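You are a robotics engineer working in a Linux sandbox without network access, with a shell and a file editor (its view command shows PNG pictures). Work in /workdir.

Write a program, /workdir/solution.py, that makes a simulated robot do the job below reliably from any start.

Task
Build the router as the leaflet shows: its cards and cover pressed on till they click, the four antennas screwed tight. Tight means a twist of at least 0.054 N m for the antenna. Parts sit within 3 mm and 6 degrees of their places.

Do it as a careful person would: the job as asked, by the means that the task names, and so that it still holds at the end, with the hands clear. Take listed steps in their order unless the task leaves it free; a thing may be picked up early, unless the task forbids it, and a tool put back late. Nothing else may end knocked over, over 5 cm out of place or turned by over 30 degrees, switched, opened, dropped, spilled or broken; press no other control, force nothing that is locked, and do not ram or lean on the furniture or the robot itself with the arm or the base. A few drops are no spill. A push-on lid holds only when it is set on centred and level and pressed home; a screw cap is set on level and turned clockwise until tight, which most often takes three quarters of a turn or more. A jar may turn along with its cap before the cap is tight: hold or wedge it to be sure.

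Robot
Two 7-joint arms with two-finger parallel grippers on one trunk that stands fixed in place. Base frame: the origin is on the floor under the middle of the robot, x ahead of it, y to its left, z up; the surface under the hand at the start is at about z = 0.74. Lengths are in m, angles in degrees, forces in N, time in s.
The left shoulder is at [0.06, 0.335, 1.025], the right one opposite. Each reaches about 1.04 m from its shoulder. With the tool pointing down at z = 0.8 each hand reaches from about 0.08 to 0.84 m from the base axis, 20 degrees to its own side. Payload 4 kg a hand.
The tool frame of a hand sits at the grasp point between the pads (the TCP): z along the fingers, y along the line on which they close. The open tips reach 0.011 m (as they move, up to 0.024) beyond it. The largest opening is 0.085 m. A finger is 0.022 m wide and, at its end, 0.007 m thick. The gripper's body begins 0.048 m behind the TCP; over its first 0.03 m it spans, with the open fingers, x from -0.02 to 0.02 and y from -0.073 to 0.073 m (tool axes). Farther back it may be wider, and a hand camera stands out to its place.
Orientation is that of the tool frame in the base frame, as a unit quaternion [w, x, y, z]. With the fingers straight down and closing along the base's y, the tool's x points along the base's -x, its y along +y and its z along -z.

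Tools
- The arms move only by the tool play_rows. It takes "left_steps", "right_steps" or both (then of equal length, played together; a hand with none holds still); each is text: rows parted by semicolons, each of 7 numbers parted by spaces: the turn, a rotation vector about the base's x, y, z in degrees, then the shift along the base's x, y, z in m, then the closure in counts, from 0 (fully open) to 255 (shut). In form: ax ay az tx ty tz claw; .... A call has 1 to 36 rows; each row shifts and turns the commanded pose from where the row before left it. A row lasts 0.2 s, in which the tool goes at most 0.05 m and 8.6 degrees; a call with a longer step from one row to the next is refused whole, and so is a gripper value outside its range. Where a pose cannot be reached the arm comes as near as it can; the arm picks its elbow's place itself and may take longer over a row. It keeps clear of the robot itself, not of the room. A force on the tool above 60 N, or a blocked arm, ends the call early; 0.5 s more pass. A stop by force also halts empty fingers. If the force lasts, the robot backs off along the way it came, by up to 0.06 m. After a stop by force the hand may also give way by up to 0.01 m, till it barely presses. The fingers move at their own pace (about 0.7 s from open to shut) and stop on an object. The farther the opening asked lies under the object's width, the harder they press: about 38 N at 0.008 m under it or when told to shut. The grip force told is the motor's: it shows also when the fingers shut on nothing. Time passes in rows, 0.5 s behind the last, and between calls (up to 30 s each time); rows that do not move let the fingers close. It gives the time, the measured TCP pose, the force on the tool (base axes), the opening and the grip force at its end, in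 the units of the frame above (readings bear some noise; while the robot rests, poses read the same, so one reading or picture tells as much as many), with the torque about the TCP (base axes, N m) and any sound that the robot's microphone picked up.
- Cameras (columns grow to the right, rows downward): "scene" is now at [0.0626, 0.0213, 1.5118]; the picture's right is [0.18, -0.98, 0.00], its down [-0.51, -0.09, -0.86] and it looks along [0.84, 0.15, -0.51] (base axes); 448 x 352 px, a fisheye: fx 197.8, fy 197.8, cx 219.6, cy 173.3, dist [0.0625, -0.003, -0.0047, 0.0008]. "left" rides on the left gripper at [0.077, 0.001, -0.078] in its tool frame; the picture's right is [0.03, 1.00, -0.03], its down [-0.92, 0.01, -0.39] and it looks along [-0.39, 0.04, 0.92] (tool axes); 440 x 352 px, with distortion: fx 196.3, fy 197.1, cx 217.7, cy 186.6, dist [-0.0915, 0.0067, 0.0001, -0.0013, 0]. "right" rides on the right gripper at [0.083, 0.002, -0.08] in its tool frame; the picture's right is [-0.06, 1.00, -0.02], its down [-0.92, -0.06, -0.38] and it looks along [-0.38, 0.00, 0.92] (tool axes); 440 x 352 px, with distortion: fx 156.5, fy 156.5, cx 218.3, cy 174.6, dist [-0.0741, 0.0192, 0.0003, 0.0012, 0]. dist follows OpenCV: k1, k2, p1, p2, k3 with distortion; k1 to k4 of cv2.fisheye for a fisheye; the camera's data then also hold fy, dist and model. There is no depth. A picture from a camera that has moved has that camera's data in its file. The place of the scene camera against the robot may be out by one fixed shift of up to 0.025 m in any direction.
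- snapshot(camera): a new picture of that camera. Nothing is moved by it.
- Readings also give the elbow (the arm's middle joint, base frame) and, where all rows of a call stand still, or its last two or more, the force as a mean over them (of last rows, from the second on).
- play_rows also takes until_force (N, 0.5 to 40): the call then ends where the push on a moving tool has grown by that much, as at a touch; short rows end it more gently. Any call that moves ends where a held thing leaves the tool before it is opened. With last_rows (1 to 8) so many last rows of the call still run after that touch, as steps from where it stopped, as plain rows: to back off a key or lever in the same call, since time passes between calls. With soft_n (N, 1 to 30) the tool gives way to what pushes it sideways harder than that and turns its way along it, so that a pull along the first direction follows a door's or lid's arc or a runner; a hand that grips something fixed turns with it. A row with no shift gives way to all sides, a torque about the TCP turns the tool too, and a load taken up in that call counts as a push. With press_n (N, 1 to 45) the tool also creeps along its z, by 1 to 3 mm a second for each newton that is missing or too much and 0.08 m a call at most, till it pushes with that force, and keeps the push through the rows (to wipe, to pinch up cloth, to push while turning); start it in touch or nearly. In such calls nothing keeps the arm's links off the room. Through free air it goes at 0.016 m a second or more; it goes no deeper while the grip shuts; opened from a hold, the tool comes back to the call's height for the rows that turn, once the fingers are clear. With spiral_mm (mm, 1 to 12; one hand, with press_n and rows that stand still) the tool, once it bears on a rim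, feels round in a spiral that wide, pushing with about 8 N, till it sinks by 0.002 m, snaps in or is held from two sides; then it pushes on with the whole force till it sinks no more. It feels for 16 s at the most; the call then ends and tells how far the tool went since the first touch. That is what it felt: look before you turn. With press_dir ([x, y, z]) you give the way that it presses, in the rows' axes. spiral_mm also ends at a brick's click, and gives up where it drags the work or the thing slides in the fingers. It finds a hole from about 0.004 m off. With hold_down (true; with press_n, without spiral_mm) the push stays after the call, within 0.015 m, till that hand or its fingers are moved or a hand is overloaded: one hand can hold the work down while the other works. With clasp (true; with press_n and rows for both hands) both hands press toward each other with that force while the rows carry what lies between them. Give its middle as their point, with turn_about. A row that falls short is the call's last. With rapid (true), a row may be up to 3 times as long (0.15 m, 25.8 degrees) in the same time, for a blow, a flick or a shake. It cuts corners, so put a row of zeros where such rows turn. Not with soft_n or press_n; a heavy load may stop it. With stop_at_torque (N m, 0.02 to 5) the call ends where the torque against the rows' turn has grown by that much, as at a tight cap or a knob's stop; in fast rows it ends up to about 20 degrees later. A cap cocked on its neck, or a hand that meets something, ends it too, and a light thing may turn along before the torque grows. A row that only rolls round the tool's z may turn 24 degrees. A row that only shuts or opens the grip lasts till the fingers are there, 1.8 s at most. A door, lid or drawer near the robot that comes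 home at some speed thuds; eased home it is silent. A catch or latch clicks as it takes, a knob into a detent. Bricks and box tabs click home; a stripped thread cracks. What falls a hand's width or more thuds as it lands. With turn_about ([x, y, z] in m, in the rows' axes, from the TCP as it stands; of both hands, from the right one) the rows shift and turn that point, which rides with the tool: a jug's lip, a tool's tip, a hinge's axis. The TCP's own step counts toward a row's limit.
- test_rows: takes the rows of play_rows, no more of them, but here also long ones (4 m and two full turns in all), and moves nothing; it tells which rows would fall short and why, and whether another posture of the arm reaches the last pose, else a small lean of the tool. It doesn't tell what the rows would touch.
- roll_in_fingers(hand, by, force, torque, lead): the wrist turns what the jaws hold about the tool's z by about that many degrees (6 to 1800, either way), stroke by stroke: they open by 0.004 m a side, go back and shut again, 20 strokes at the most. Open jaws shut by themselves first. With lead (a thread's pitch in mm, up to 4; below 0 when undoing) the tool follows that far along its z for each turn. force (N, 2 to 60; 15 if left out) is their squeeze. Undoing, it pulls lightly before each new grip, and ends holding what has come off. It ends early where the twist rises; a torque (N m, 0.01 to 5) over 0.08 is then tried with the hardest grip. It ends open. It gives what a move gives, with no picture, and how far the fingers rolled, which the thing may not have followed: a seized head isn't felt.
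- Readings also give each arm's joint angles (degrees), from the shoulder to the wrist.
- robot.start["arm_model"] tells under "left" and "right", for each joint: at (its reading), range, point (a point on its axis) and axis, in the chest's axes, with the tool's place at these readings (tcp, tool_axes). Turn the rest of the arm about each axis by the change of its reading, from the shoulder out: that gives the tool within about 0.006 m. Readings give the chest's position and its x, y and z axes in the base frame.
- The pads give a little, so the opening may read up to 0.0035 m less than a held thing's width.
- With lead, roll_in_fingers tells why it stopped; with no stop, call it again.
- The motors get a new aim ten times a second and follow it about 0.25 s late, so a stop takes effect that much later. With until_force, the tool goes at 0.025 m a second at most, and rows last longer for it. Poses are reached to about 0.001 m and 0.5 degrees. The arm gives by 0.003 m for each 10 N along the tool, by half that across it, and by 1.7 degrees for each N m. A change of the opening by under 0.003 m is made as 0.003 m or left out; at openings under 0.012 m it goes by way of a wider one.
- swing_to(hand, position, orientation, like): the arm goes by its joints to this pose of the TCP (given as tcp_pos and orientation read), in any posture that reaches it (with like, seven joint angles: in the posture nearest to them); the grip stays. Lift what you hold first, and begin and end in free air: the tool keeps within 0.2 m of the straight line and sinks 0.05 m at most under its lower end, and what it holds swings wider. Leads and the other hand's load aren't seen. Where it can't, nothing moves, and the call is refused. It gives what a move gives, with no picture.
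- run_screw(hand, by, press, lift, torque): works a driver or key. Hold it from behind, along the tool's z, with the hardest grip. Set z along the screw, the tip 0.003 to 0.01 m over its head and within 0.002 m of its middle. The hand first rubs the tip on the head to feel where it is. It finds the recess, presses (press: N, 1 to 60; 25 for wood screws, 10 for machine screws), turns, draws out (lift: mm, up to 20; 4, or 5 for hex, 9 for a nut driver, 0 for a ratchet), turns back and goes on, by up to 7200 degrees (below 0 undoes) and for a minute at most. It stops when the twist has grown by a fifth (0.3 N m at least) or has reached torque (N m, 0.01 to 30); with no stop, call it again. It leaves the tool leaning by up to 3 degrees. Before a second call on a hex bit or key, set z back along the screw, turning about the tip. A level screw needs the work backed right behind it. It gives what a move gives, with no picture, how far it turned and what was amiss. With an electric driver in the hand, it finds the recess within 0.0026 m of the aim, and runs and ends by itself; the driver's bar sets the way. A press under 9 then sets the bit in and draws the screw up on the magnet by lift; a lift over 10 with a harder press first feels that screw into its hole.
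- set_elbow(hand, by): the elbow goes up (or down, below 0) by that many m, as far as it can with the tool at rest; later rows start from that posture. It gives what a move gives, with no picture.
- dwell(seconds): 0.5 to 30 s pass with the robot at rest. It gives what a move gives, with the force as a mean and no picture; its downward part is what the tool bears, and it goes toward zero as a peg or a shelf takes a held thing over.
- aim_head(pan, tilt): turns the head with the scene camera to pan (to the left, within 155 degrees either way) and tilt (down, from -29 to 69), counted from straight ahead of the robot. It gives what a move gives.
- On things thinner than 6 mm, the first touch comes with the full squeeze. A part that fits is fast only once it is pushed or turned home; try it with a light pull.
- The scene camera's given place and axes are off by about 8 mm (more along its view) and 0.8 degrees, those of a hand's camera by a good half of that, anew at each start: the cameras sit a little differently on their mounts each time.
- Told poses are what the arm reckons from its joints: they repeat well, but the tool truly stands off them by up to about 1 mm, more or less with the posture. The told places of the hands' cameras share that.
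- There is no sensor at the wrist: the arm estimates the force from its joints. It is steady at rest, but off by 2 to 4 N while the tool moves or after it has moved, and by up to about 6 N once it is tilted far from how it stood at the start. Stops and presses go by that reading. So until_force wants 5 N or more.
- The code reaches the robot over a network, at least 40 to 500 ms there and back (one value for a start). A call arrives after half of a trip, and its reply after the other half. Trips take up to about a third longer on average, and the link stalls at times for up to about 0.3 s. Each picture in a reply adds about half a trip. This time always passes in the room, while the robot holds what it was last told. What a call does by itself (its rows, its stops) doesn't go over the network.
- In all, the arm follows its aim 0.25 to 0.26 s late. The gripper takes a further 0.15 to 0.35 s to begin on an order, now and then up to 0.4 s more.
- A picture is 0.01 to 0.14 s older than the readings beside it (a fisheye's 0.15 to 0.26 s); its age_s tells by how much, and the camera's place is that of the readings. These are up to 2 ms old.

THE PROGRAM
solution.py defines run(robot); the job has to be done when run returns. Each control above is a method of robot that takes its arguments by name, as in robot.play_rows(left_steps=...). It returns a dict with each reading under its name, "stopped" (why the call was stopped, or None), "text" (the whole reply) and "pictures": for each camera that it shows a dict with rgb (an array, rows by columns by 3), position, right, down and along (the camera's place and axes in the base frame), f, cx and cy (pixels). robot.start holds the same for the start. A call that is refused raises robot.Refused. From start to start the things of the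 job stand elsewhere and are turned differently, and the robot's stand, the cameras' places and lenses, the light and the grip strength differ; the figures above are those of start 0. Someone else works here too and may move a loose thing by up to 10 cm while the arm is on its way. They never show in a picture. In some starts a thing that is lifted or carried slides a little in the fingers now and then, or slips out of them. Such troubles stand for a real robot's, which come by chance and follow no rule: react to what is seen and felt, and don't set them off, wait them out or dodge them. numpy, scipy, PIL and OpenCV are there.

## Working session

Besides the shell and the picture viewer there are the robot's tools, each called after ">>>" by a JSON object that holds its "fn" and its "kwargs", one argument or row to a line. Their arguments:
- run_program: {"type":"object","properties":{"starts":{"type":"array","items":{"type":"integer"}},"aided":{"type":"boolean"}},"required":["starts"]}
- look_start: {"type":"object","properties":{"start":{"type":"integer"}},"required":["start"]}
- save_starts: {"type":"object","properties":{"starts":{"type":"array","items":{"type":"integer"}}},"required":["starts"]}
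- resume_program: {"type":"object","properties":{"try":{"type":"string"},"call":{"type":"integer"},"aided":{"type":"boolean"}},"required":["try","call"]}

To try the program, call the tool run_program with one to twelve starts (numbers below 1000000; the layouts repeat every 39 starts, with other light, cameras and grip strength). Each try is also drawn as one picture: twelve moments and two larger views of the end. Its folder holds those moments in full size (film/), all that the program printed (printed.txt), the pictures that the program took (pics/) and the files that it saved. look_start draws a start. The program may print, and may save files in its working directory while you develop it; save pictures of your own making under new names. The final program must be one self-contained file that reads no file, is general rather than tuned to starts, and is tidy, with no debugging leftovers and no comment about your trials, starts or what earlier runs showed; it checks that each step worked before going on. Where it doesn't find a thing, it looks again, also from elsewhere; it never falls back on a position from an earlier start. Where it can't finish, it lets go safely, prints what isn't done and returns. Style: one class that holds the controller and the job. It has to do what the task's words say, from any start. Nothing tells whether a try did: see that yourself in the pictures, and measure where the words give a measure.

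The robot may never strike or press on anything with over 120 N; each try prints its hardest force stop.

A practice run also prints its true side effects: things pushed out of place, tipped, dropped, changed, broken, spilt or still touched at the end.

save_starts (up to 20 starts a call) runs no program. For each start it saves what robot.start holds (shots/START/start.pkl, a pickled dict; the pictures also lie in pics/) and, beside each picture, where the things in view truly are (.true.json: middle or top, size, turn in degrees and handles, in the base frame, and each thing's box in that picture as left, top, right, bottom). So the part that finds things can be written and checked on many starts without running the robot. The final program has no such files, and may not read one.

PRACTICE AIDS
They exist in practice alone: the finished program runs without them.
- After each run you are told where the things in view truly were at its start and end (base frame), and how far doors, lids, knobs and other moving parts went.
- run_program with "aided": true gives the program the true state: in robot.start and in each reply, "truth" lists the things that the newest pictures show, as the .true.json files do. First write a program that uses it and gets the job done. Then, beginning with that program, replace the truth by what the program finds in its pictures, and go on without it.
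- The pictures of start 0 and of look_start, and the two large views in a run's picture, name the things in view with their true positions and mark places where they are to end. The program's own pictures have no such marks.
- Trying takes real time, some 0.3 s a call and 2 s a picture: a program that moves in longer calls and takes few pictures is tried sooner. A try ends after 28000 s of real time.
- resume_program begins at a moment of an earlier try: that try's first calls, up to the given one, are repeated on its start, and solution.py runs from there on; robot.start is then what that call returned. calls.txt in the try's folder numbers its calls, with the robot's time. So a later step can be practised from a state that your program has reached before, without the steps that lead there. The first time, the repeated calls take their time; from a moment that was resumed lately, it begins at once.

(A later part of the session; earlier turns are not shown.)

View /workdir/v/a.png

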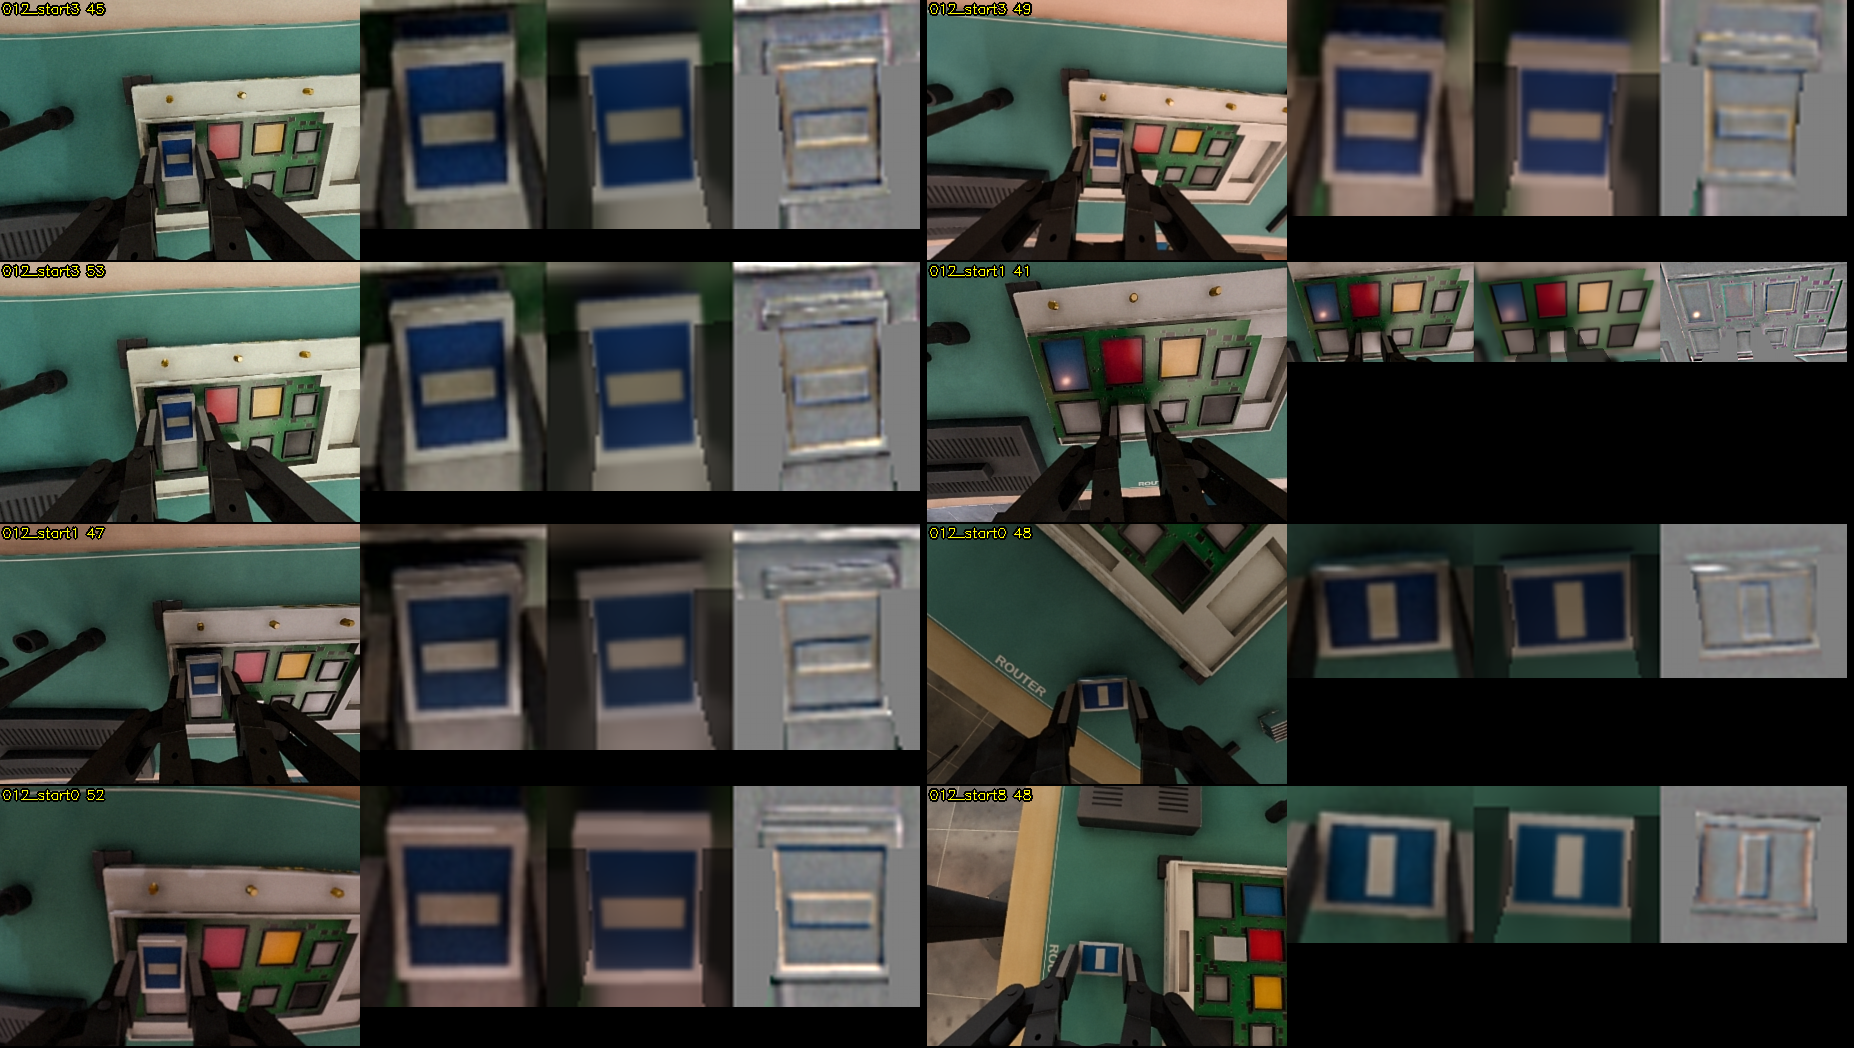

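```bash
cd /workdir && ls && wc -l src/*.py && cat src/a_geo.py src/b_shapes.py
```

```text
base.py
cal.pkl
cal.py
dev_log.py
dev_survey.py
fit0.py
geo.py
lab.py
lg.sh
m3.py
m9b.pkl
m9d.pkl
mk.sh
mont.py
old
parts.pkl
parts.py
pics
runs
shots
showlog.py
solution.py
src
start0
t1.py
t10.py
t2.py
t3.py
t4.py
t5.py
t6.py
t7.py
t8.py
t9.py
tplan.py
v
  132 src/a_geo.py
  168 src/b_shapes.py
  185 src/c_fit.py
  129 src/d_search.py
  579 src/e_class.py
 1193 total
"""Builds the router that the leaflet shows. Lengths are in mm, angles in degrees, forces in N."""
import itertools
import math
from types import SimpleNamespace as Record

import cv2
import numpy as np
from numpy.linalg import inv, norm
from scipy.sparse import csr_matrix
from scipy.spatial.transform import Rotation


# ---------------------------------------------------------------- geometry

def frame(shift=(0, 0, 0), turn=(0, 0, 0)):
    """A pose as a 4 x 4 matrix, from a position and a rotation vector."""
    pose = np.eye(4)
    pose[:3, :3] = cv2.Rodrigues(np.radians(np.array(turn, float)))[0]
    pose[:3, 3] = shift
    return pose


def spin(angle):
    return frame(turn=(0, 0, angle))


def nod(angle):
    return frame(turn=(0, angle, 0))


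def raised(pose, height):
    return frame((0, 0, height)) @ pose


def placed(pose, position):
    return frame(position - pose[:3, 3]) @ pose


def twist(pose):
    """Position and rotation vector of a pose, as six numbers."""
    return np.r_[pose[:3, 3], Rotation.from_matrix(pose[:3, :3]).as_rotvec(degrees=True)]


def step_between(start, end):
    """Shift and turn from one pose to another, in the base's axes."""
    return np.r_[end[:3, 3] - start[:3, 3], twist(end @ inv(start))[3:]]


def carry(pose, points):
    return np.asarray(points, float) @ pose[:3, :3].T + pose[:3, 3]


def heading(vector):
    return math.degrees(math.atan2(vector[1], vector[0]))


def tilt(pose):
    return math.degrees(math.acos(np.clip(pose[2, 2], -1, 1)))


def bend(start, end):
    """The shortest rotation that takes one unit vector to another, as a rotation vector."""
    axis = np.cross(start, end)
    return axis / (norm(axis) + 1e-12) * math.degrees(math.atan2(norm(axis), np.dot(start, end)))


def grounded(turn, size):
    """The pose of a part of some size that is turned so and rests with its middle over the origin."""
    return placed(turn, (np.abs(turn[2, :3]) @ size * UP - size[2] * turn[:3, 2]) / 2)


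def rising(tool):
    """The steepest way up along which a hand's pads slide past what is between them."""
    way = UP - tool[:3, 1] * tool[2, 1]
    return way / norm(way)


def fingertip(opening):
    """How far the fingertips reach beyond the TCP."""
    return math.sqrt(57.15 ** 2 - (opening / 2 - 5.1) ** 2) - 33


HANDS = {"right": -1, "left": 1}
UP = np.array([0.0, 0.0, 1.0])
DOWN = nod(180)
WIDE = 85.0
CUBE = np.array(list(itertools.product((-1, 1), repeat=3)))


def block(*spans):
    """A box from its spans in x, y and z, as the matrix that takes the cube of +-1 to it."""
    box = np.diag([*np.ptp(spans, axis=1) / 2, 1])
    box[:3, 3] = np.mean(spans, axis=1)
    return box


def gaps(ours, theirs, enough=15.0):
    """How far each of our boxes stays from the nearest of theirs, up to `enough`; below 0 where they overlap."""
    nearest = np.full(ours.shape[:-2], enough)
    ours, theirs = ours.reshape(-1, 4, 4)[:, :3], theirs.reshape(-1, 4, 4)[:, :3]
    extents = np.abs(ours[:, None, :, :3]).sum(3) + np.abs(theirs[..., :3]).sum(2)
    one, other = np.nonzero((np.abs(ours[:, None, :, 3] - theirs[..., 3]) - extents).max(2) < enough)
    halves = np.concatenate([ours[one, :, :3], theirs[other, :, :3]], axis=2)
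    edges = halves.swapaxes(1, 2)
    axes = np.concatenate([edges, np.cross(edges[:, :3, None], edges[:, None, 3:]).reshape(-1, 9, 3)], axis=1) + 1e-9
    axes /= norm(axes, axis=2, keepdims=True)
    apart = np.abs(axes @ (ours[one] - theirs[other])[..., 3:])[..., 0] - np.abs(axes @ halves).sum(2)
    np.minimum.at(nearest.reshape(-1), one, apart.max(1))
    return nearest


def beyond(box, points):
    """For each of a box's six faces, whether all the points lie outside it, or nearly."""
    half = norm(box[:3, :3], axis=0)
    local = carry(inv(box), points) * half
    return np.r_[local.min(0), -local.max(0)] > np.tile(half, 2) - 4.5


def may_hide(box, other, eye):
    """Whether a box may stand between an eye and another box."""
    return not ((beyond(other, carry(box, CUBE)) & ~beyond(other, [eye])).any()
                or beyond(box, [*carry(other, CUBE), eye]).any())


def gripper(opening):
    """The hand as boxes in the tool's frame: pads, fingers, links, knuckles, body, wrist and camera."""
    tip, half = fingertip(opening), opening / 2
    finger = [((-11, 11), (half, half + 7.5), (tip - 38, tip)), ((-8, 8), (half + 7, half + 13), (tip - 40, tip - 11)),
              ((-14, 14), (half - 1, half + 24), (tip - 62, tip - 40))]
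    fingers = [np.diag([1, side, 1, 1]) @ block(*spans) for spans in finger for side in (-1, 1)]
    return np.array(fingers + [block((-20, 20), (-74, 74), (-80, tip - 59)),
                               block((-42, 42), (-45, 45), (-330, -78)), block((40, 102), (-23, 23), (-108, -70))])


# ---------------------------------------------------------------- shapes

def oblong(width, depth, x=0, y=0):
    return np.array([[-width, -depth], [width, -depth], [width, depth], [-width, depth]]) / 2 + (x, y)


def circle(width, x=0, y=0):
    angles = np.radians(np.arange(0, 360, 30))
    return np.c_[np.cos(angles), np.sin(angles)] * width * 0.51 + (x, y)


def notched(width, depth, notch, x=0, y=0):
    ring = oblong(width, depth, x, y)
    return np.r_[ring[:2], ring[2] - [(0, notch), (notch, notch), (notch, 0)], ring[3:]]


def solid(*layers):
    """A drawable shape from upright prisms: (foot, top, the top's patch, the walls' patch, outlines).

    A patch is an area of one colour, named by that colour; walls that face different ways are patches of their own.
    """
    faces = []
    for foot, top, lid, wall, rings in layers:
        for ring in rings if wall else ():
            for a, b in zip(ring, np.roll(ring, -1, 0)):
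                normal = np.array([b[1] - a[1], a[0] - b[0], 0]) / norm(b - a)
                way = round(heading(normal) / 90) % 4 if len(ring) < 12 else 0
                faces.append(([np.array([[*a, foot], [*b, foot], [*b, top], [*a, top]])], normal, f"{wall} {way}"))
        if wall and foot == layers[0][0]:
            faces.append(([np.c_[ring, np.zeros(len(ring))] for ring in rings], -UP, f"{wall} under"))
        if lid:
            faces.append(([np.c_[ring, np.full(len(ring), top)] for ring in rings], UP, lid))
    outlines, normals, patches = zip(*faces)
    names = list(dict.fromkeys(("ground",) + patches))
    counter = itertools.count()
    rings = [[np.array([next(counter) for _ in ring]) for ring in face] for face in outlines]
    middles = np.array([face[0].mean(0) for face in outlines])
    return Record(points=np.vstack(sum(outlines, [])), rings=rings, first=[face[0][0] for face in rings],
                  normal=np.array(normals), middle=middles, level=(middles * normals).sum(1), names=names,
                  heights=np.array([face[0][[0, -1], 2] for face in outlines]),
                  patch=np.array([names.index(name) for name in patches]))


def painted(height, *patterns):
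    return [(height, height, patch, None, rings) for patch, *rings in patterns]


def card_shape(colour, length):
    return solid((0, 3, colour + " base", colour, [oblong(30, length)]),
                 (3, 9, "white", "steel", [oblong(29.4, length - 0.6)]),
                 *painted(9, (colour, oblong(23.4, length - 8.6)), ("white stripe", oblong(18.5, length / 5 - 0.2))))


def sink_shape(colour, width, height, fins):
    return solid((0, 3.5, colour + " shaded", colour + " base", [oblong(width, width)]),
                 (3.5, height, colour, colour, [oblong(1.4, width - 0.3, x) for x in np.linspace(-1, 1, fins) * (width / 2 - 0.7)]))


def board_shape():
    pads, rims = [], []
    for patch, (width, depth, x, y) in SOCKETS.items():
        pads.append((patch, oblong(width + 1.1, depth + 1.1, x, y)))
        rims += [oblong(width + 4.1, depth + 4.1, x, y), pads[-1][1][::-1]]
    can = [oblong(21.7, 29.7, -14, -21)]
    return solid((0, 2, "green", "green", [notched(181, 102, 12)]), *painted(2.3, *pads),
                 (2.3, 5.4, "black", "black", rims), (2.3, 5.4, None, "steel", can), (5.4, 16, "white", "steel", can))


def shell_shape():
    outline = oblong(248, 158.6)
    pockets = [notched(183, 104.3, 12, *BAY), oblong(38.5, 69.3, *BATTERY_POCKET), oblong(57.5, 11.4, *GUIDE_SLOT)]
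    corner = np.array([(0, 0), (0, -17.5), (6.5, -17.5), (6.5, 6.5), (-17.5, 6.5), (-17.5, 0)]) + (125.5, 80.5)
    clamps = [(corner * (x, y))[::x * y] for x in (-1, 1) for y in (-1, 1)]
    return solid((0, 11.5, "black", "black", clamps), (0, 11.5, None, "white", [outline]),
                 (11.5, DECK, None, "white", [outline]),
                 *painted(FLOOR, ("white floor", *pockets[:2]), ("steel slot", pockets[2])),
                 (FLOOR, DECK, None, "white pocket", [ring[::-1] for ring in pockets]),
                 *painted(DECK, ("white", outline, *pockets)),
                 (DECK, LIP, "white lip", "white lip", [oblong(242, 128, 0, -12.2), oblong(238, 124, 0, -12.2)[::-1]]),
                 (DECK, 25.2, "yellow", "yellow", [circle(5, *stud) for stud in STUDS]))


def shell_blocks():
    decks = [((-124, 124), (47, 80)), ((-124, 124), (-80, -57.3)), ((-124, -115.8), (-80, 80)), ((67.2, 124), (-80, 80))]
    lips = [((-121, 121), (y, y + 2)) for y in (-76.2, 49.8)] + [((x, x + 2), (-76, 52)) for x in (-121, 119)]
    return [((-132, 132), (-87, 87), (0, 11.5)), ((-96, 96), (65, 70.5), (DECK, 25.2)),
            *[(*deck, (0, DECK)) for deck in decks], *[(*lip, (DECK, LIP)) for lip in lips]]


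def kind(shape, size, base, seats, depth, lows, repeat=180, blocks=None, clicks=False):
    """A kind of part. Its `seats` lie in the frame of its `base`, `depth` under their rims, and it looks the same
    every `repeat` degrees. The fingers take it by the last of its `blocks`, down to one of `lows` above its foot."""
    whole = (-size[0] / 2, size[0] / 2), (-size[1] / 2, size[1] / 2), (0, size[2])
    return Record(shape=shape, size=np.array(size, float), box=block(*whole), base=base, seats=seats, depth=depth,
                  lows=lows, repeat=repeat, blocks=np.array([block(*spans) for spans in blocks or [whole]]), clicks=clicks)


def socketed(shape, height, patches, lows, **options):
    return kind(shape, (*SOCKETS[patches[0]][:2], height), "main board",
                [(*SOCKETS[patch][2:], 2) for patch in patches], 3.4, lows, **options)


def grips(sort, scale, turning):
    """Ways to hold a kind of part, as poses of the tool in its frame; `turning` adds those that can turn it over."""
    found = []
    for turn in range(0, sort.repeat, 90):
        handle = (spin(-turn) @ sort.blocks[-1])[:3] * scale
        half, middle = np.abs(handle[:, :3]).sum(1), handle[:, 3]
        tips = []
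        for lean, low in itertools.product(range(-30, 51, 10), sort.lows):
            sine, cosine = nod(lean)[[0, 2], 2]
            tips.append((lean, (-12 * sine * cosine, 0, low * scale + 11 * abs(sine) - middle[2]),
                         (lean / (14 if lean > 0 else 8)) ** 2 + (low - sort.lows[0]) / 2))
        for lean in (45, -45, 60, 75, 90, 135, -135, 180) if turning else ():
            way = nod(lean)[:3, 2].round(6)
            tips.append((lean, np.sign(way) * np.maximum(1.5 + 11 * np.abs(way[::-1]) - half, -3), 10 + abs(lean) / 15))
        for lean, tip, cost in tips:
            tool = spin(turn) @ frame(middle + tip) @ nod(lean) @ DOWN @ frame(-UP * fingertip(2 * half[1]))
            found.append(Record(tool=tool, width=2 * half[1], cost=cost + half[1] / 12))
    return found


FLOOR, DECK, LIP = 9.8, 17.8, 23.0
BAY, BATTERY_POCKET, GUIDE_SLOT = (-24.3, -5.1), (95.3, -5.9), (-24.3, -66.8)
STUDS = [(x, 67.7) for x in (93, 31, -31, -93)]
SOCKETS = {"blue": (30, 42, -63.8, 25.9), "red": (30, 36, -17.8, 25.9), "yellow": (30, 30, 28.1, 25.9),
           "steel back": (22, 22, 70.1, 18.9), "steel front": (22, 22, 26.1, -26), "steel wide": (36, 36, -61.9, -26),
           "grey": (30, 30, 69.1, -27)}
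VENTS = [oblong(2.2, 32, x, y) for x in np.linspace(-109.1, 109.1, 32) for y in (-36, 36)]
KINDS = {
    "shell": kind(shell_shape(), (250, 160, LIP), None, [], 0, [], repeat=360, blocks=shell_blocks()),
    "main board": kind(board_shape(), (181, 102, 16), "shell", [(*BAY, FLOOR)], 8, [7], repeat=360,
                       blocks=[((-90.5, 90.5), (-51, 51), (0, 5.4)), ((-25, -3), (-36, -6), (2, 16))]),
    "battery": kind(solid((2.5, 17, "purple edge", "purple", [oblong(35.8, 66.4)]),
                          *painted(19.2, ("purple", oblong(31, 61.5)), ("white", oblong(22.2, 40.2)), ("black", oblong(22.2, 6)))),
                    (37, 68, 19), "shell", [(*BATTERY_POCKET, FLOOR)], 8, [9.5, 13.7]),
    "blue card": socketed(card_shape("blue", 42), 9, ["blue"], [4.2], clicks=True),
    "red card": socketed(card_shape("red", 36), 9, ["red"], [4.2], clicks=True),
    "yellow card": socketed(card_shape("yellow", 30), 9, ["yellow"], [4.2], clicks=True),
    "copper heat sink": socketed(sink_shape("copper", 36, 18, 9), 18, ["steel wide"], [8.5]),
    "fan": socketed(solid((0, 11.6, "grey", "black", [oblong(29.4, 29.4)]), *painted(11.6, ("grey blades", circle(25))),
                          *painted(12, ("steel", circle(11.5)))), 12, ["grey"], [5, 6.8], repeat=90),
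    "light guide": kind(solid((0, 20, "cream", "cream", [oblong(55.8, 8.8)]),
                              *painted(20, ("lime", *[circle(4, x) for x in range(-22, 23, 11)]))),
                        (56, 9, 20), "shell", [(*GUIDE_SLOT, FLOOR)], 8, [11, 14]),
    "small heat sink": socketed(sink_shape("steel", 22, 15, 6), 15, ["steel back", "steel front"], [7.5]),
    "cover": kind(solid((0.5, 18.6, "grey", "grey", [oblong(247.5, 133)]), *painted(18.6, ("black", *VENTS)),
                        (18.6, 31, "grey handle", "grey handle", [oblong(124.5, 20.5)])),
                  (250, 136, 31), "shell", [(0, -12.2, DECK)], 5, [21], clicks=True,
                  blocks=[((-125, 125), (-68, 68), (0, 19)), ((-62, 62), (-10.3, 10.3), (19, 31))]),
    "antenna": kind(solid((0, 20, "black", "black", [circle(12.2)]), (20, 137.3, "black", "black", [circle(11.2)]),
                          (137.3, 140, "black tip", "black", [circle(7.5)])),
                    (13, 13, 140), "shell", [(*stud, DECK + 2.5) for stud in STUDS], 5, [116], repeat=15,
                    blocks=[((-6.5, 6.5), (-6.5, 6.5), (0, 105)), ((-6, 6), (-6, 6), (105, 140))]),
}
BENCH = np.array([block((-900, 900), (-400, 600), (-60, -8)), block((-440, 440), (-208, 132), (-60, 0)),
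                  *[block((x - 4, x + 4), (-176, -107), (0, 10)) for x in (232, 341)],
                  *[block((x - 10, x + 10), (45, 65), (0, 14)) for x in (-384, -323, -262, -201)]])
LEAFLET = frame((0, 125, 0), (55, 0, 0)) @ block((-330, 330), (0, 320), (-200, 0))
UNSEEN = block((-560, -150), (-210, 170), (0, 145))
SPOTS = list(itertools.product(range(-510, 511, 170), (-140, 50)))
OTHER_FACES = [frame(turn=(90, 0, 0)), nod(90), DOWN]
COLOURS = {"ground": (0, 0, 0), "white": (1, 1, 1.03), "steel": (0.85, 0.85, 0.88), "grey": (0.33, 0.32, 0.34),
           "black": (0.17, 0.17, 0.18), "cream": (1.02, 1.02, 0.92), "lime": (0.45, 0.8, 0.45), "green": (0.25, 0.52, 0.28),
           "blue": (0.22, 0.5, 0.95), "red": (0.95, 0.2, 0.17), "yellow": (1.05, 0.88, 0.25), "purple": (0.5, 0.37, 0.72),
           "copper": (0.85, 0.43, 0.17)}
```

```bash
cd /workdir && cat src/c_fit.py src/d_search.py
```

```text
# ---------------------------------------------------------------- matching shapes to pictures

def camera_pose(picture):
    pose = frame(np.array(picture["position"]) * 1000)
    pose[:3, :3] = Rotation.from_matrix(np.c_[picture["right"], picture["down"], picture["along"]]).as_matrix()
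    return pose


def straighten(picture):
    """A picture without its lens distortion; `told` is where the robot believes the camera to be."""
    height, width = picture["rgb"].shape[:2]
    focal, middle = picture["f"], np.array([width / 2 + 30, height / 2 + 24])
    lens = np.array([[focal, 0, picture["cx"]], [0, picture.get("fy", focal), picture["cy"]], [0, 0, 1]])
    pinhole = np.array([[focal, 0, middle[0]], [0, focal, middle[1]], [0, 0, 1]])
    u, v = cv2.initUndistortRectifyMap(lens, np.array(picture.get("dist", [0] * 5), float), None, pinhole,
                                       (width + 60, height + 48), cv2.CV_32FC1)
    rgb = cv2.remap(picture["rgb"].astype(np.float32), u, v, cv2.INTER_CUBIC, borderMode=cv2.BORDER_REPLICATE)
    clear = ((u > 1) & (v > 1) & (u < width - 2) & (v < height - 2)).astype(np.uint8)
    told = camera_pose(picture)
    return Record(rgb=rgb, clear=clear, focal=focal, middle=middle, told=told, camera=told)


def project(view, points):
    seen = carry(inv(view.camera), points)
    return seen[..., :2] / np.maximum(seen[..., 2:], 5) * view.focal + view.middle


def plan_view(view, plane, half_width, half_depth, pitch, clear):
    """A view redrawn as a map of a plane (columns along its x, rows along its y), and where the map is valid."""
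    x, y = np.meshgrid(np.arange(-half_width, half_width + pitch / 2, pitch),
                       np.arange(-half_depth, half_depth + pitch / 2, pitch))
    pixels = project(view, carry(plane, np.dstack([x, y, 0 * x]))).astype(np.float32)
    return (cv2.remap(view.rgb, pixels, None, cv2.INTER_CUBIC, borderMode=cv2.BORDER_REPLICATE),
            cv2.remap(clear, pixels, None, cv2.INTER_NEAREST))


def shadow(view, blocks):
    """The pixels of a view that these blocks cover."""
    covered = np.zeros_like(view.clear)
    for box in blocks:
        corners = carry(box, CUBE)
        if carry(inv(view.camera), corners)[:, 2].max() > 5:
            cv2.fillConvexPoly(covered, cv2.convexHull(np.round(project(view, corners)).astype(np.int32)), 1)
    return covered


def blur(image, width):
    if width < 0.05:
        return image
    return cv2.GaussianBlur(image, (0, 0), width, borderType=cv2.BORDER_REPLICATE).reshape(image.shape)


def render(shape, seen, scale, view, softness):
    """Draws a shape whose pose in the camera's frame is `seen`: each patch's share in each pixel."""
    points = carry(seen, shape.points * scale)
    depth = np.maximum(points[:, 2], 5)
    pixels = points[:, :2] / depth[:, None] * view.focal + view.middle
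    margin = int(4 * softness + 5)
    low = np.maximum(pixels.min(0).astype(int) - margin, 0)
    high = np.minimum(pixels.max(0).astype(int) + margin + 1, view.clear.shape[::-1])
    width, height = map(int, high - low)
    if min(width, height) < 12 or depth.max() < 20:
        return None
    fine = 4 if width * height < 20000 else 3
    corners = np.round(((pixels - low + 0.5) * fine - 0.5) * 16).astype(np.int32)
    eye = inv(seen)[:3, 3] / scale
    facing = np.flatnonzero(shape.normal @ eye > shape.level)
    below = np.abs(shape.heights[facing] - eye[2]).mean(1).round(3)
    away = norm(shape.middle[facing] - eye, axis=1) * (shape.normal[facing, 2] == 0)
    order = facing[np.lexsort((facing, -away, -below))]
    rank = np.zeros((height * fine, width * fine), np.uint8)
    for number, face in enumerate(order, 1):
        cv2.fillPoly(rank, [corners[ring] for ring in shape.rings[face]], number, cv2.LINE_8, 4)
    patches, codes = np.unique(np.r_[0, shape.patch[order]], return_inverse=True)
    code = cv2.LUT(rank, np.resize(codes, 256).astype(np.uint8))
    share = np.stack([blur(cv2.resize(cv2.compare(code, k, cv2.CMP_EQ), (width, height), interpolation=cv2.INTER_AREA)
                           .astype(np.float32) / 255, softness) for k in range(len(patches))])
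    return Record(window=np.s_[low[1]:high[1], low[0]:high[0]], fine=fine, depth=depth, order=order, rank=rank,
                  patches=patches, code=code, share=share, focal=view.focal * fine,
                  middle=(view.middle - low + 0.5) * fine - 0.5)


def colour_in(share, rgb, usable, softness):
    """The colour of each patch that best explains a picture, and its gentle changes from place to place."""
    weights, flat = (share * usable).reshape(len(share), -1), rgb.reshape(-1, 3)
    area = weights.sum(1)
    mean = (weights @ flat + 1e-3 * flat.mean(0)) / (area[:, None] + 1e-3)
    ridge = 0.02 * area + 0.3
    tones = np.linalg.solve(weights @ weights.T + np.diag(ridge), weights @ flat + ridge[:, None] * mean)
    tones = np.clip(tones, 0, 270).astype(np.float32)
    rest = np.dstack([rgb - np.tensordot(share, tones, (0, 0)), np.ones_like(usable)])
    shades = np.empty(share.shape + (3,), np.float32)
    shades[:] = tones[:, None, None]
    for k, patch in enumerate(share):
        power, reach, floor = (16, 1.0, 0.003) if k == 0 else (4, 1.6, 0.03)
        pure = cv2.pow(patch * (patch > 0.1), power) * usable
        if pure.sum() > 15:
            local = cv2.resize(rest * pure[..., None], None, fx=1 / 3, fy=1 / 3, interpolation=cv2.INTER_AREA)
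            local = blur(local, (1 + softness) / 2 * reach)
            shades[k] += cv2.resize(local[..., :3] / (local[..., 3:] + floor), usable.shape[::-1])
    return tones, area, shades


def edge_rates(shape, seen, scale, drawn, shades):
    """How a drawing's colours change with the shape's shift, turn and size; last, how much edge a pixel holds."""
    code, fine = drawn.code, drawn.fine
    upright, level = np.argwhere(code[:, 1:] != code[:, :-1]), np.argwhere(code[1:] != code[:-1])
    here, there = np.r_[upright, level], np.r_[upright + (0, 1), level + (1, 0)]
    row, column = (here // fine).T
    jump = shades[code[tuple(here.T)], row, column] - shades[code[tuple(there.T)], row, column]
    face = drawn.order[np.maximum(drawn.rank[tuple(here.T)], drawn.rank[tuple(there.T)]).astype(int) - 1]
    ray = np.c_[((here + there)[:, ::-1] / 2 - drawn.middle) / drawn.focal, np.ones(len(here))]
    normal = shape.normal[face] @ seen[:3, :3].T
    depth = (shape.level[face] * scale + normal @ seen[:3, 3]) / np.minimum((normal * ray).sum(1), -1e-4)
    depth = np.clip(depth, np.minimum.reduceat(drawn.depth, shape.first)[face],
                    np.maximum.reduceat(drawn.depth, shape.first)[face])
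    spot = carry(inv(seen), ray * depth[:, None])
    across = (there - here)[:, ::-1]
    push = (np.c_[across, -(across * ray[:, :2]).sum(1)] * (drawn.focal / fine ** 2 / depth)[:, None]) @ seen[:3, :3]
    rate = np.c_[push, np.radians(np.cross(spot, push)), (spot * push).sum(1) / 100]
    rates = np.c_[(jump[:, :, None] * rate[:, None]).reshape(-1, 21), np.full(len(here), 1 / fine)]
    height, width = drawn.share.shape[1:]
    gather = csr_matrix((np.ones(len(here), np.float32), (row * width + column, np.arange(len(here)))),
                        (width * height, len(here)))
    return (gather @ rates.astype(np.float32)).reshape(height, width, 22)


def compare(view, clear, shape, seen, scale, haze):
    """Sets a drawing of the shape against a view: what is left unexplained, and the way to a better pose."""
    softness = math.hypot(0.6, haze)
    drawn = render(shape, seen, scale, view, softness)
    if drawn is None:
        return None
    rgb = blur(view.rgb[drawn.window], haze)
    usable = (blur(clear[drawn.window].astype(np.float32), softness) > 0.97).astype(np.float32)
    if (usable * (1 - drawn.share[0])).sum() < 20:
        return None
    tones, area, shades = colour_in(drawn.share, rgb, usable, softness)
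    rest = rgb - np.einsum("kyx,kyxc->yxc", drawn.share, shades)
    rates = blur(edge_rates(shape, seen, scale, drawn, shades), softness)
    near = (rates[..., 21] > 0.01) & (usable > 0)
    if near.sum() < 20:
        return None
    slopes = rates[near][:, :21].reshape(-1, 7)
    error = blur((rest * rest).sum(2), 0.8)[near]
    noise = np.median(error) + 6
    weighted = slopes * np.repeat(1 / (noise + error / 6) / 4 / (1 + softness ** 2), 3)[:, None]
    return Record(firmness=(weighted.T @ slopes).astype(float), pull=(weighted.T @ rest[near].ravel()).astype(float),
                  drawn=drawn, tones=tones, area=area, rgb=rgb, rest=rest, usable=usable, shades=shades, edges=rates[..., 21])


def fit(shape, pose, scale, sights, spread, hazes, camera_spread=(1e-4,) * 6, guess=None):
    """Moves a shape till its drawings match the views; `sights` pairs each view with its usable pixels.

    `spread` says how far the pose (in its own axes) and the scale (percent) may be off, `camera_spread`
    the same for the camera on its bracket. The pictures are blurred by each of `hazes` in turn.
    """
    first_pose, first_scale, shifted = pose, scale, np.eye(4)
    pose = pose if guess is None else guess
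    prior = 1 / np.r_[spread, [1e-4] * (7 - len(spread)), camera_spread] ** 2
    wobble = np.r_[[0.1] * 3, [0.03] * 3, 0.1] ** 2
    for haze in hazes:
        for _ in range(6):
            firmness = np.diag(prior)
            pull = -prior * np.r_[twist(inv(first_pose) @ pose), 100 * math.log(scale / first_scale), twist(shifted)]
            matches = []
            for view, clear in sights:
                eye = inv(pose) @ view.camera @ shifted
                match = compare(view, clear, shape, inv(eye), scale, haze)
                if match:
                    link = np.eye(7, 13)
                    link[:3, 7:10] = link[3:6, 10:] = -eye[:3, :3]
                    link[:3, 10:] = -np.radians(np.cross(eye[:3, 3], eye[:3, :3].T).T)
                    eased = link.T @ inv(np.eye(7) + match.firmness * wobble)
                    firmness += eased @ match.firmness @ link
                    pull += eased @ match.pull
                    matches.append(match)
            step = np.linalg.solve(firmness, pull) * 1.2
            pose, shifted = pose @ frame(step[:3], step[3:6]), shifted @ frame(step[7:10], step[10:])
            scale *= math.exp(step[6] / 100)
            if np.abs(step).max() < 0.05 + 0.15 * haze:
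                break
    return Record(pose=pose, scale=scale, shifted=shifted, matches=matches, doubt=np.sqrt(np.diag(inv(firmness))))


# ---------------------------------------------------------------- searching pictures

def palette(shape, patches):
    words = [shape.names[patch].split() for patch in patches]
    return np.float32([np.multiply(COLOURS[name[0]], 0.6 if "shaded" in name else 1) for name in words])


def sketch(shape, pose, scale, pitch, reach):
    """A shape as seen from far above: its colours and how much of each pixel it covers."""
    side = 2 * reach + 1
    above = Record(focal=1e4 / pitch, middle=np.array([reach, reach]), clear=np.ones((side, side)))
    drawn = render(shape, inv(frame((0, 0, 1e4), (180, 0, 0))) @ pose, scale, above, 0.7)
    colours, cover = np.zeros((side, side, 3), np.float32), np.zeros((side, side), np.float32)
    cover[drawn.window] = 1 - drawn.share[0]
    colours[drawn.window] = np.tensordot(drawn.share, palette(shape, drawn.patches), (0, 0))
    return (colours / (cover[..., None] + 1e-3))[::-1].copy(), cover[::-1].copy()


def edge_ways(picture):
    """Per pixel the way that an edge runs there (as a doubled angle), much the same for faint and strong edges."""
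    slope = (cv2.Scharr(picture, -1, 1, 0) + 1j * cv2.Scharr(picture, -1, 0, 1)) / 32
    way = (slope ** 2).sum(2) / (blur((np.abs(slope) ** 2).sum(2), 1.0) + 0.06 ** 2)
    return blur(np.dstack([way.real, way.imag]), 0.7)


def tints(picture):
    """Per pixel a vector whose direction tells the hue and, more loosely, the brightness."""
    grey = np.maximum(picture.mean(-1, keepdims=True), 0) + 0.1
    return np.concatenate([(picture + 0.1) / grey - 1, 0.3 * np.log(grey / 0.7), np.full_like(grey, 0.2)], axis=-1)


def likeness(features, pattern, weights):
    """The cosine between a weighted pattern and a map of features, for each place of the pattern's middle."""
    def slide(image, kernel):
        return cv2.filter2D(image, -1, kernel, borderType=cv2.BORDER_REPLICATE)

    common = sum(slide(features[..., k], pattern[..., k] * weights) for k in range(pattern.shape[2]))
    own = ((pattern ** 2).sum(2) * weights).sum()
    return np.maximum(common, 0) / np.sqrt(own * np.maximum(slide((features ** 2).sum(2), weights), 0.3 * own))


def peaks(score, floor, apart, most):
    """The (row, column) of the highest places of a map, some way apart."""
    score, found = score.copy(), []
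    while len(found) < most and score.max() > floor:
        row, column = np.unravel_index(score.argmax(), score.shape)
        found.append((row, column))
        cv2.circle(score, (int(column), int(row)), int(apart), -1, -1)
    return found


def scan(view, clear, sort, scale, plane, half, lying=np.eye(4)):
    """Likely poses, with their scores, of a kind of part that lies on a plane within `half` of its origin."""
    size = np.abs(lying[:3, :3]) @ sort.size * scale
    lying = grounded(lying, sort.size * scale)
    top = plane @ frame(UP * min(size[2], 18))
    pitch = max(size[:2].max() / 60, (view.camera[2, 3] - top[2, 3]) / view.focal)
    half = round(half / pitch) * pitch
    picture, valid = plan_view(view, top, half, half, pitch, clear)
    edges, hues = edge_ways(picture / view.white) * valid[..., None], tints(picture / view.white)
    turns = np.arange(0, 360 if tilt(lying) > 1 else sort.repeat, 10 if size[:2].max() < 100 else 5)
    reach = int(norm(size[:2]) / 2 / pitch) + 6
    scores = np.empty((len(turns), *valid.shape))
    for score, turn in zip(scores, turns):
        colours, cover = sketch(sort.shape, spin(turn) @ lying, scale, pitch, reach)
        outlined = edge_ways(np.dstack([(colours - 0.5) * cover[..., None], 0.4 * cover]))
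        score[:] = likeness(edges, outlined, cv2.dilate(cover, np.ones((5, 5)))) * likeness(hues, tints(colours), cover ** 4)
    best = scores.max(0) * (blur(valid.astype(np.float32), size[:2].min() / pitch / 3) > 0.8)
    return [(best[row, column], plane @ frame((column * pitch - half, row * pitch - half, 0))
             @ spin(turns[scores[:, row, column].argmax()]) @ lying)
            for row, column in peaks(best, 0.1, size[:2].max() / pitch * 0.7, 4)]


def spot_shell(view, plane):
    """The poses that the shell may have: it is the pale oblong on the teal mat, either way round."""
    half, pitch = 450, 3
    picture, valid = plan_view(view, plane, half, half, pitch, view.clear)
    red, green, blue = cv2.split(blur(picture, 1))
    teal = cv2.morphologyEx(((green > 1.25 * red + 5) & (blue > 1.05 * red)) * valid, cv2.MORPH_OPEN, np.ones((5, 5)))
    outlines = cv2.findContours(teal, cv2.RETR_EXTERNAL, cv2.CHAIN_APPROX_SIMPLE)[0]
    if not outlines:
        return []
    mat = cv2.fillConvexPoly(np.zeros_like(teal), cv2.convexHull(max(outlines, key=cv2.contourArea)), 1)
    pale = ((red > 1.8 * np.median(red[teal > 0])) & (green > 1.1 * np.median(green[teal > 0]))) * mat
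    pale = cv2.morphologyEx(cv2.morphologyEx(pale, cv2.MORPH_CLOSE, np.ones((3, 3))), cv2.MORPH_OPEN, np.ones((15, 15)))
    for outline in cv2.findContours(pale, cv2.RETR_EXTERNAL, cv2.CHAIN_APPROX_SIMPLE)[0]:
        middle, size, turn = cv2.minAreaRect(outline)
        if np.allclose(np.sort(size)[::-1] * pitch, KINDS["shell"].size[:2], rtol=0.2):
            pose = plane @ frame((*(np.array(middle) * pitch - half), 0)) @ spin(turn + 90 * (size[0] < size[1]))
            return [pose, pose @ spin(180)]
    return []


def spot_rods(sights, scale, plane, half):
    """Likely poses, with their scores, of antennas that stand on a plane: they are thin and dark in every view."""
    x, y, z = np.meshgrid(np.arange(-half, half, 2.5), np.arange(-half, half, 2.5), np.linspace(12, 134, 12) * scale)
    points = carry(plane, np.stack([x, y, z], axis=-1)).reshape(len(x), -1, 3)
    votes = []
    for view, clear in sights:
        green = blur(view.rgb[..., 1] / view.white[1], 0.7)
        side = 2 * round(view.focal / 11) + 1
        around = cv2.morphologyEx(green, cv2.MORPH_CLOSE, np.ones((side, side)))
        dark = np.where(clear, np.clip((1 - green / (around + 0.01)) * 2.2, 0, 1) * (green < 0.42), 0.4)
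        pixels = project(view, points).astype(np.float32)
        votes.append(cv2.remap(dark.astype(np.float32), pixels, None, cv2.INTER_LINEAR, borderValue=0.4).reshape(x.shape))
    score = blur(np.prod(votes, axis=0).mean(2), 0.8)
    return [(score[spot], plane @ frame((x[spot][0], y[spot][0], 0))) for spot in peaks(score, 0.1, 6, 8)]


def resemblance(shape, pose, scale, sights):
    """How much the views look like the shape in this pose, by edges and by hues: from 0 to 1, for the worst view."""
    def cosine(one, other, weights):
        common, own, others = (((a * b).sum(2) * weights).sum() for a, b in ((one, other), (one, one), (other, other)))
        return max(common, 0) / math.sqrt(own * others + 1e-9)

    scores = []
    for view, clear in sights:
        match = compare(view, clear, shape, inv(view.camera) @ pose, scale, 0.5)
        if match is None:
            return 0
        cover = 1 - match.drawn.share[0]
        seen = match.rgb / view.white
        drawn = np.tensordot(match.drawn.share, palette(shape, match.drawn.patches), (0, 0))
        drawn += (1 - cover[..., None]) * match.shades[0] / view.white
        scores.append(cosine(edge_ways(seen), edge_ways(drawn), match.usable * (cover > 0.1))
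                      * cosine(tints(seen), tints(drawn), match.usable * cover ** 4))
    return min(scores)
```

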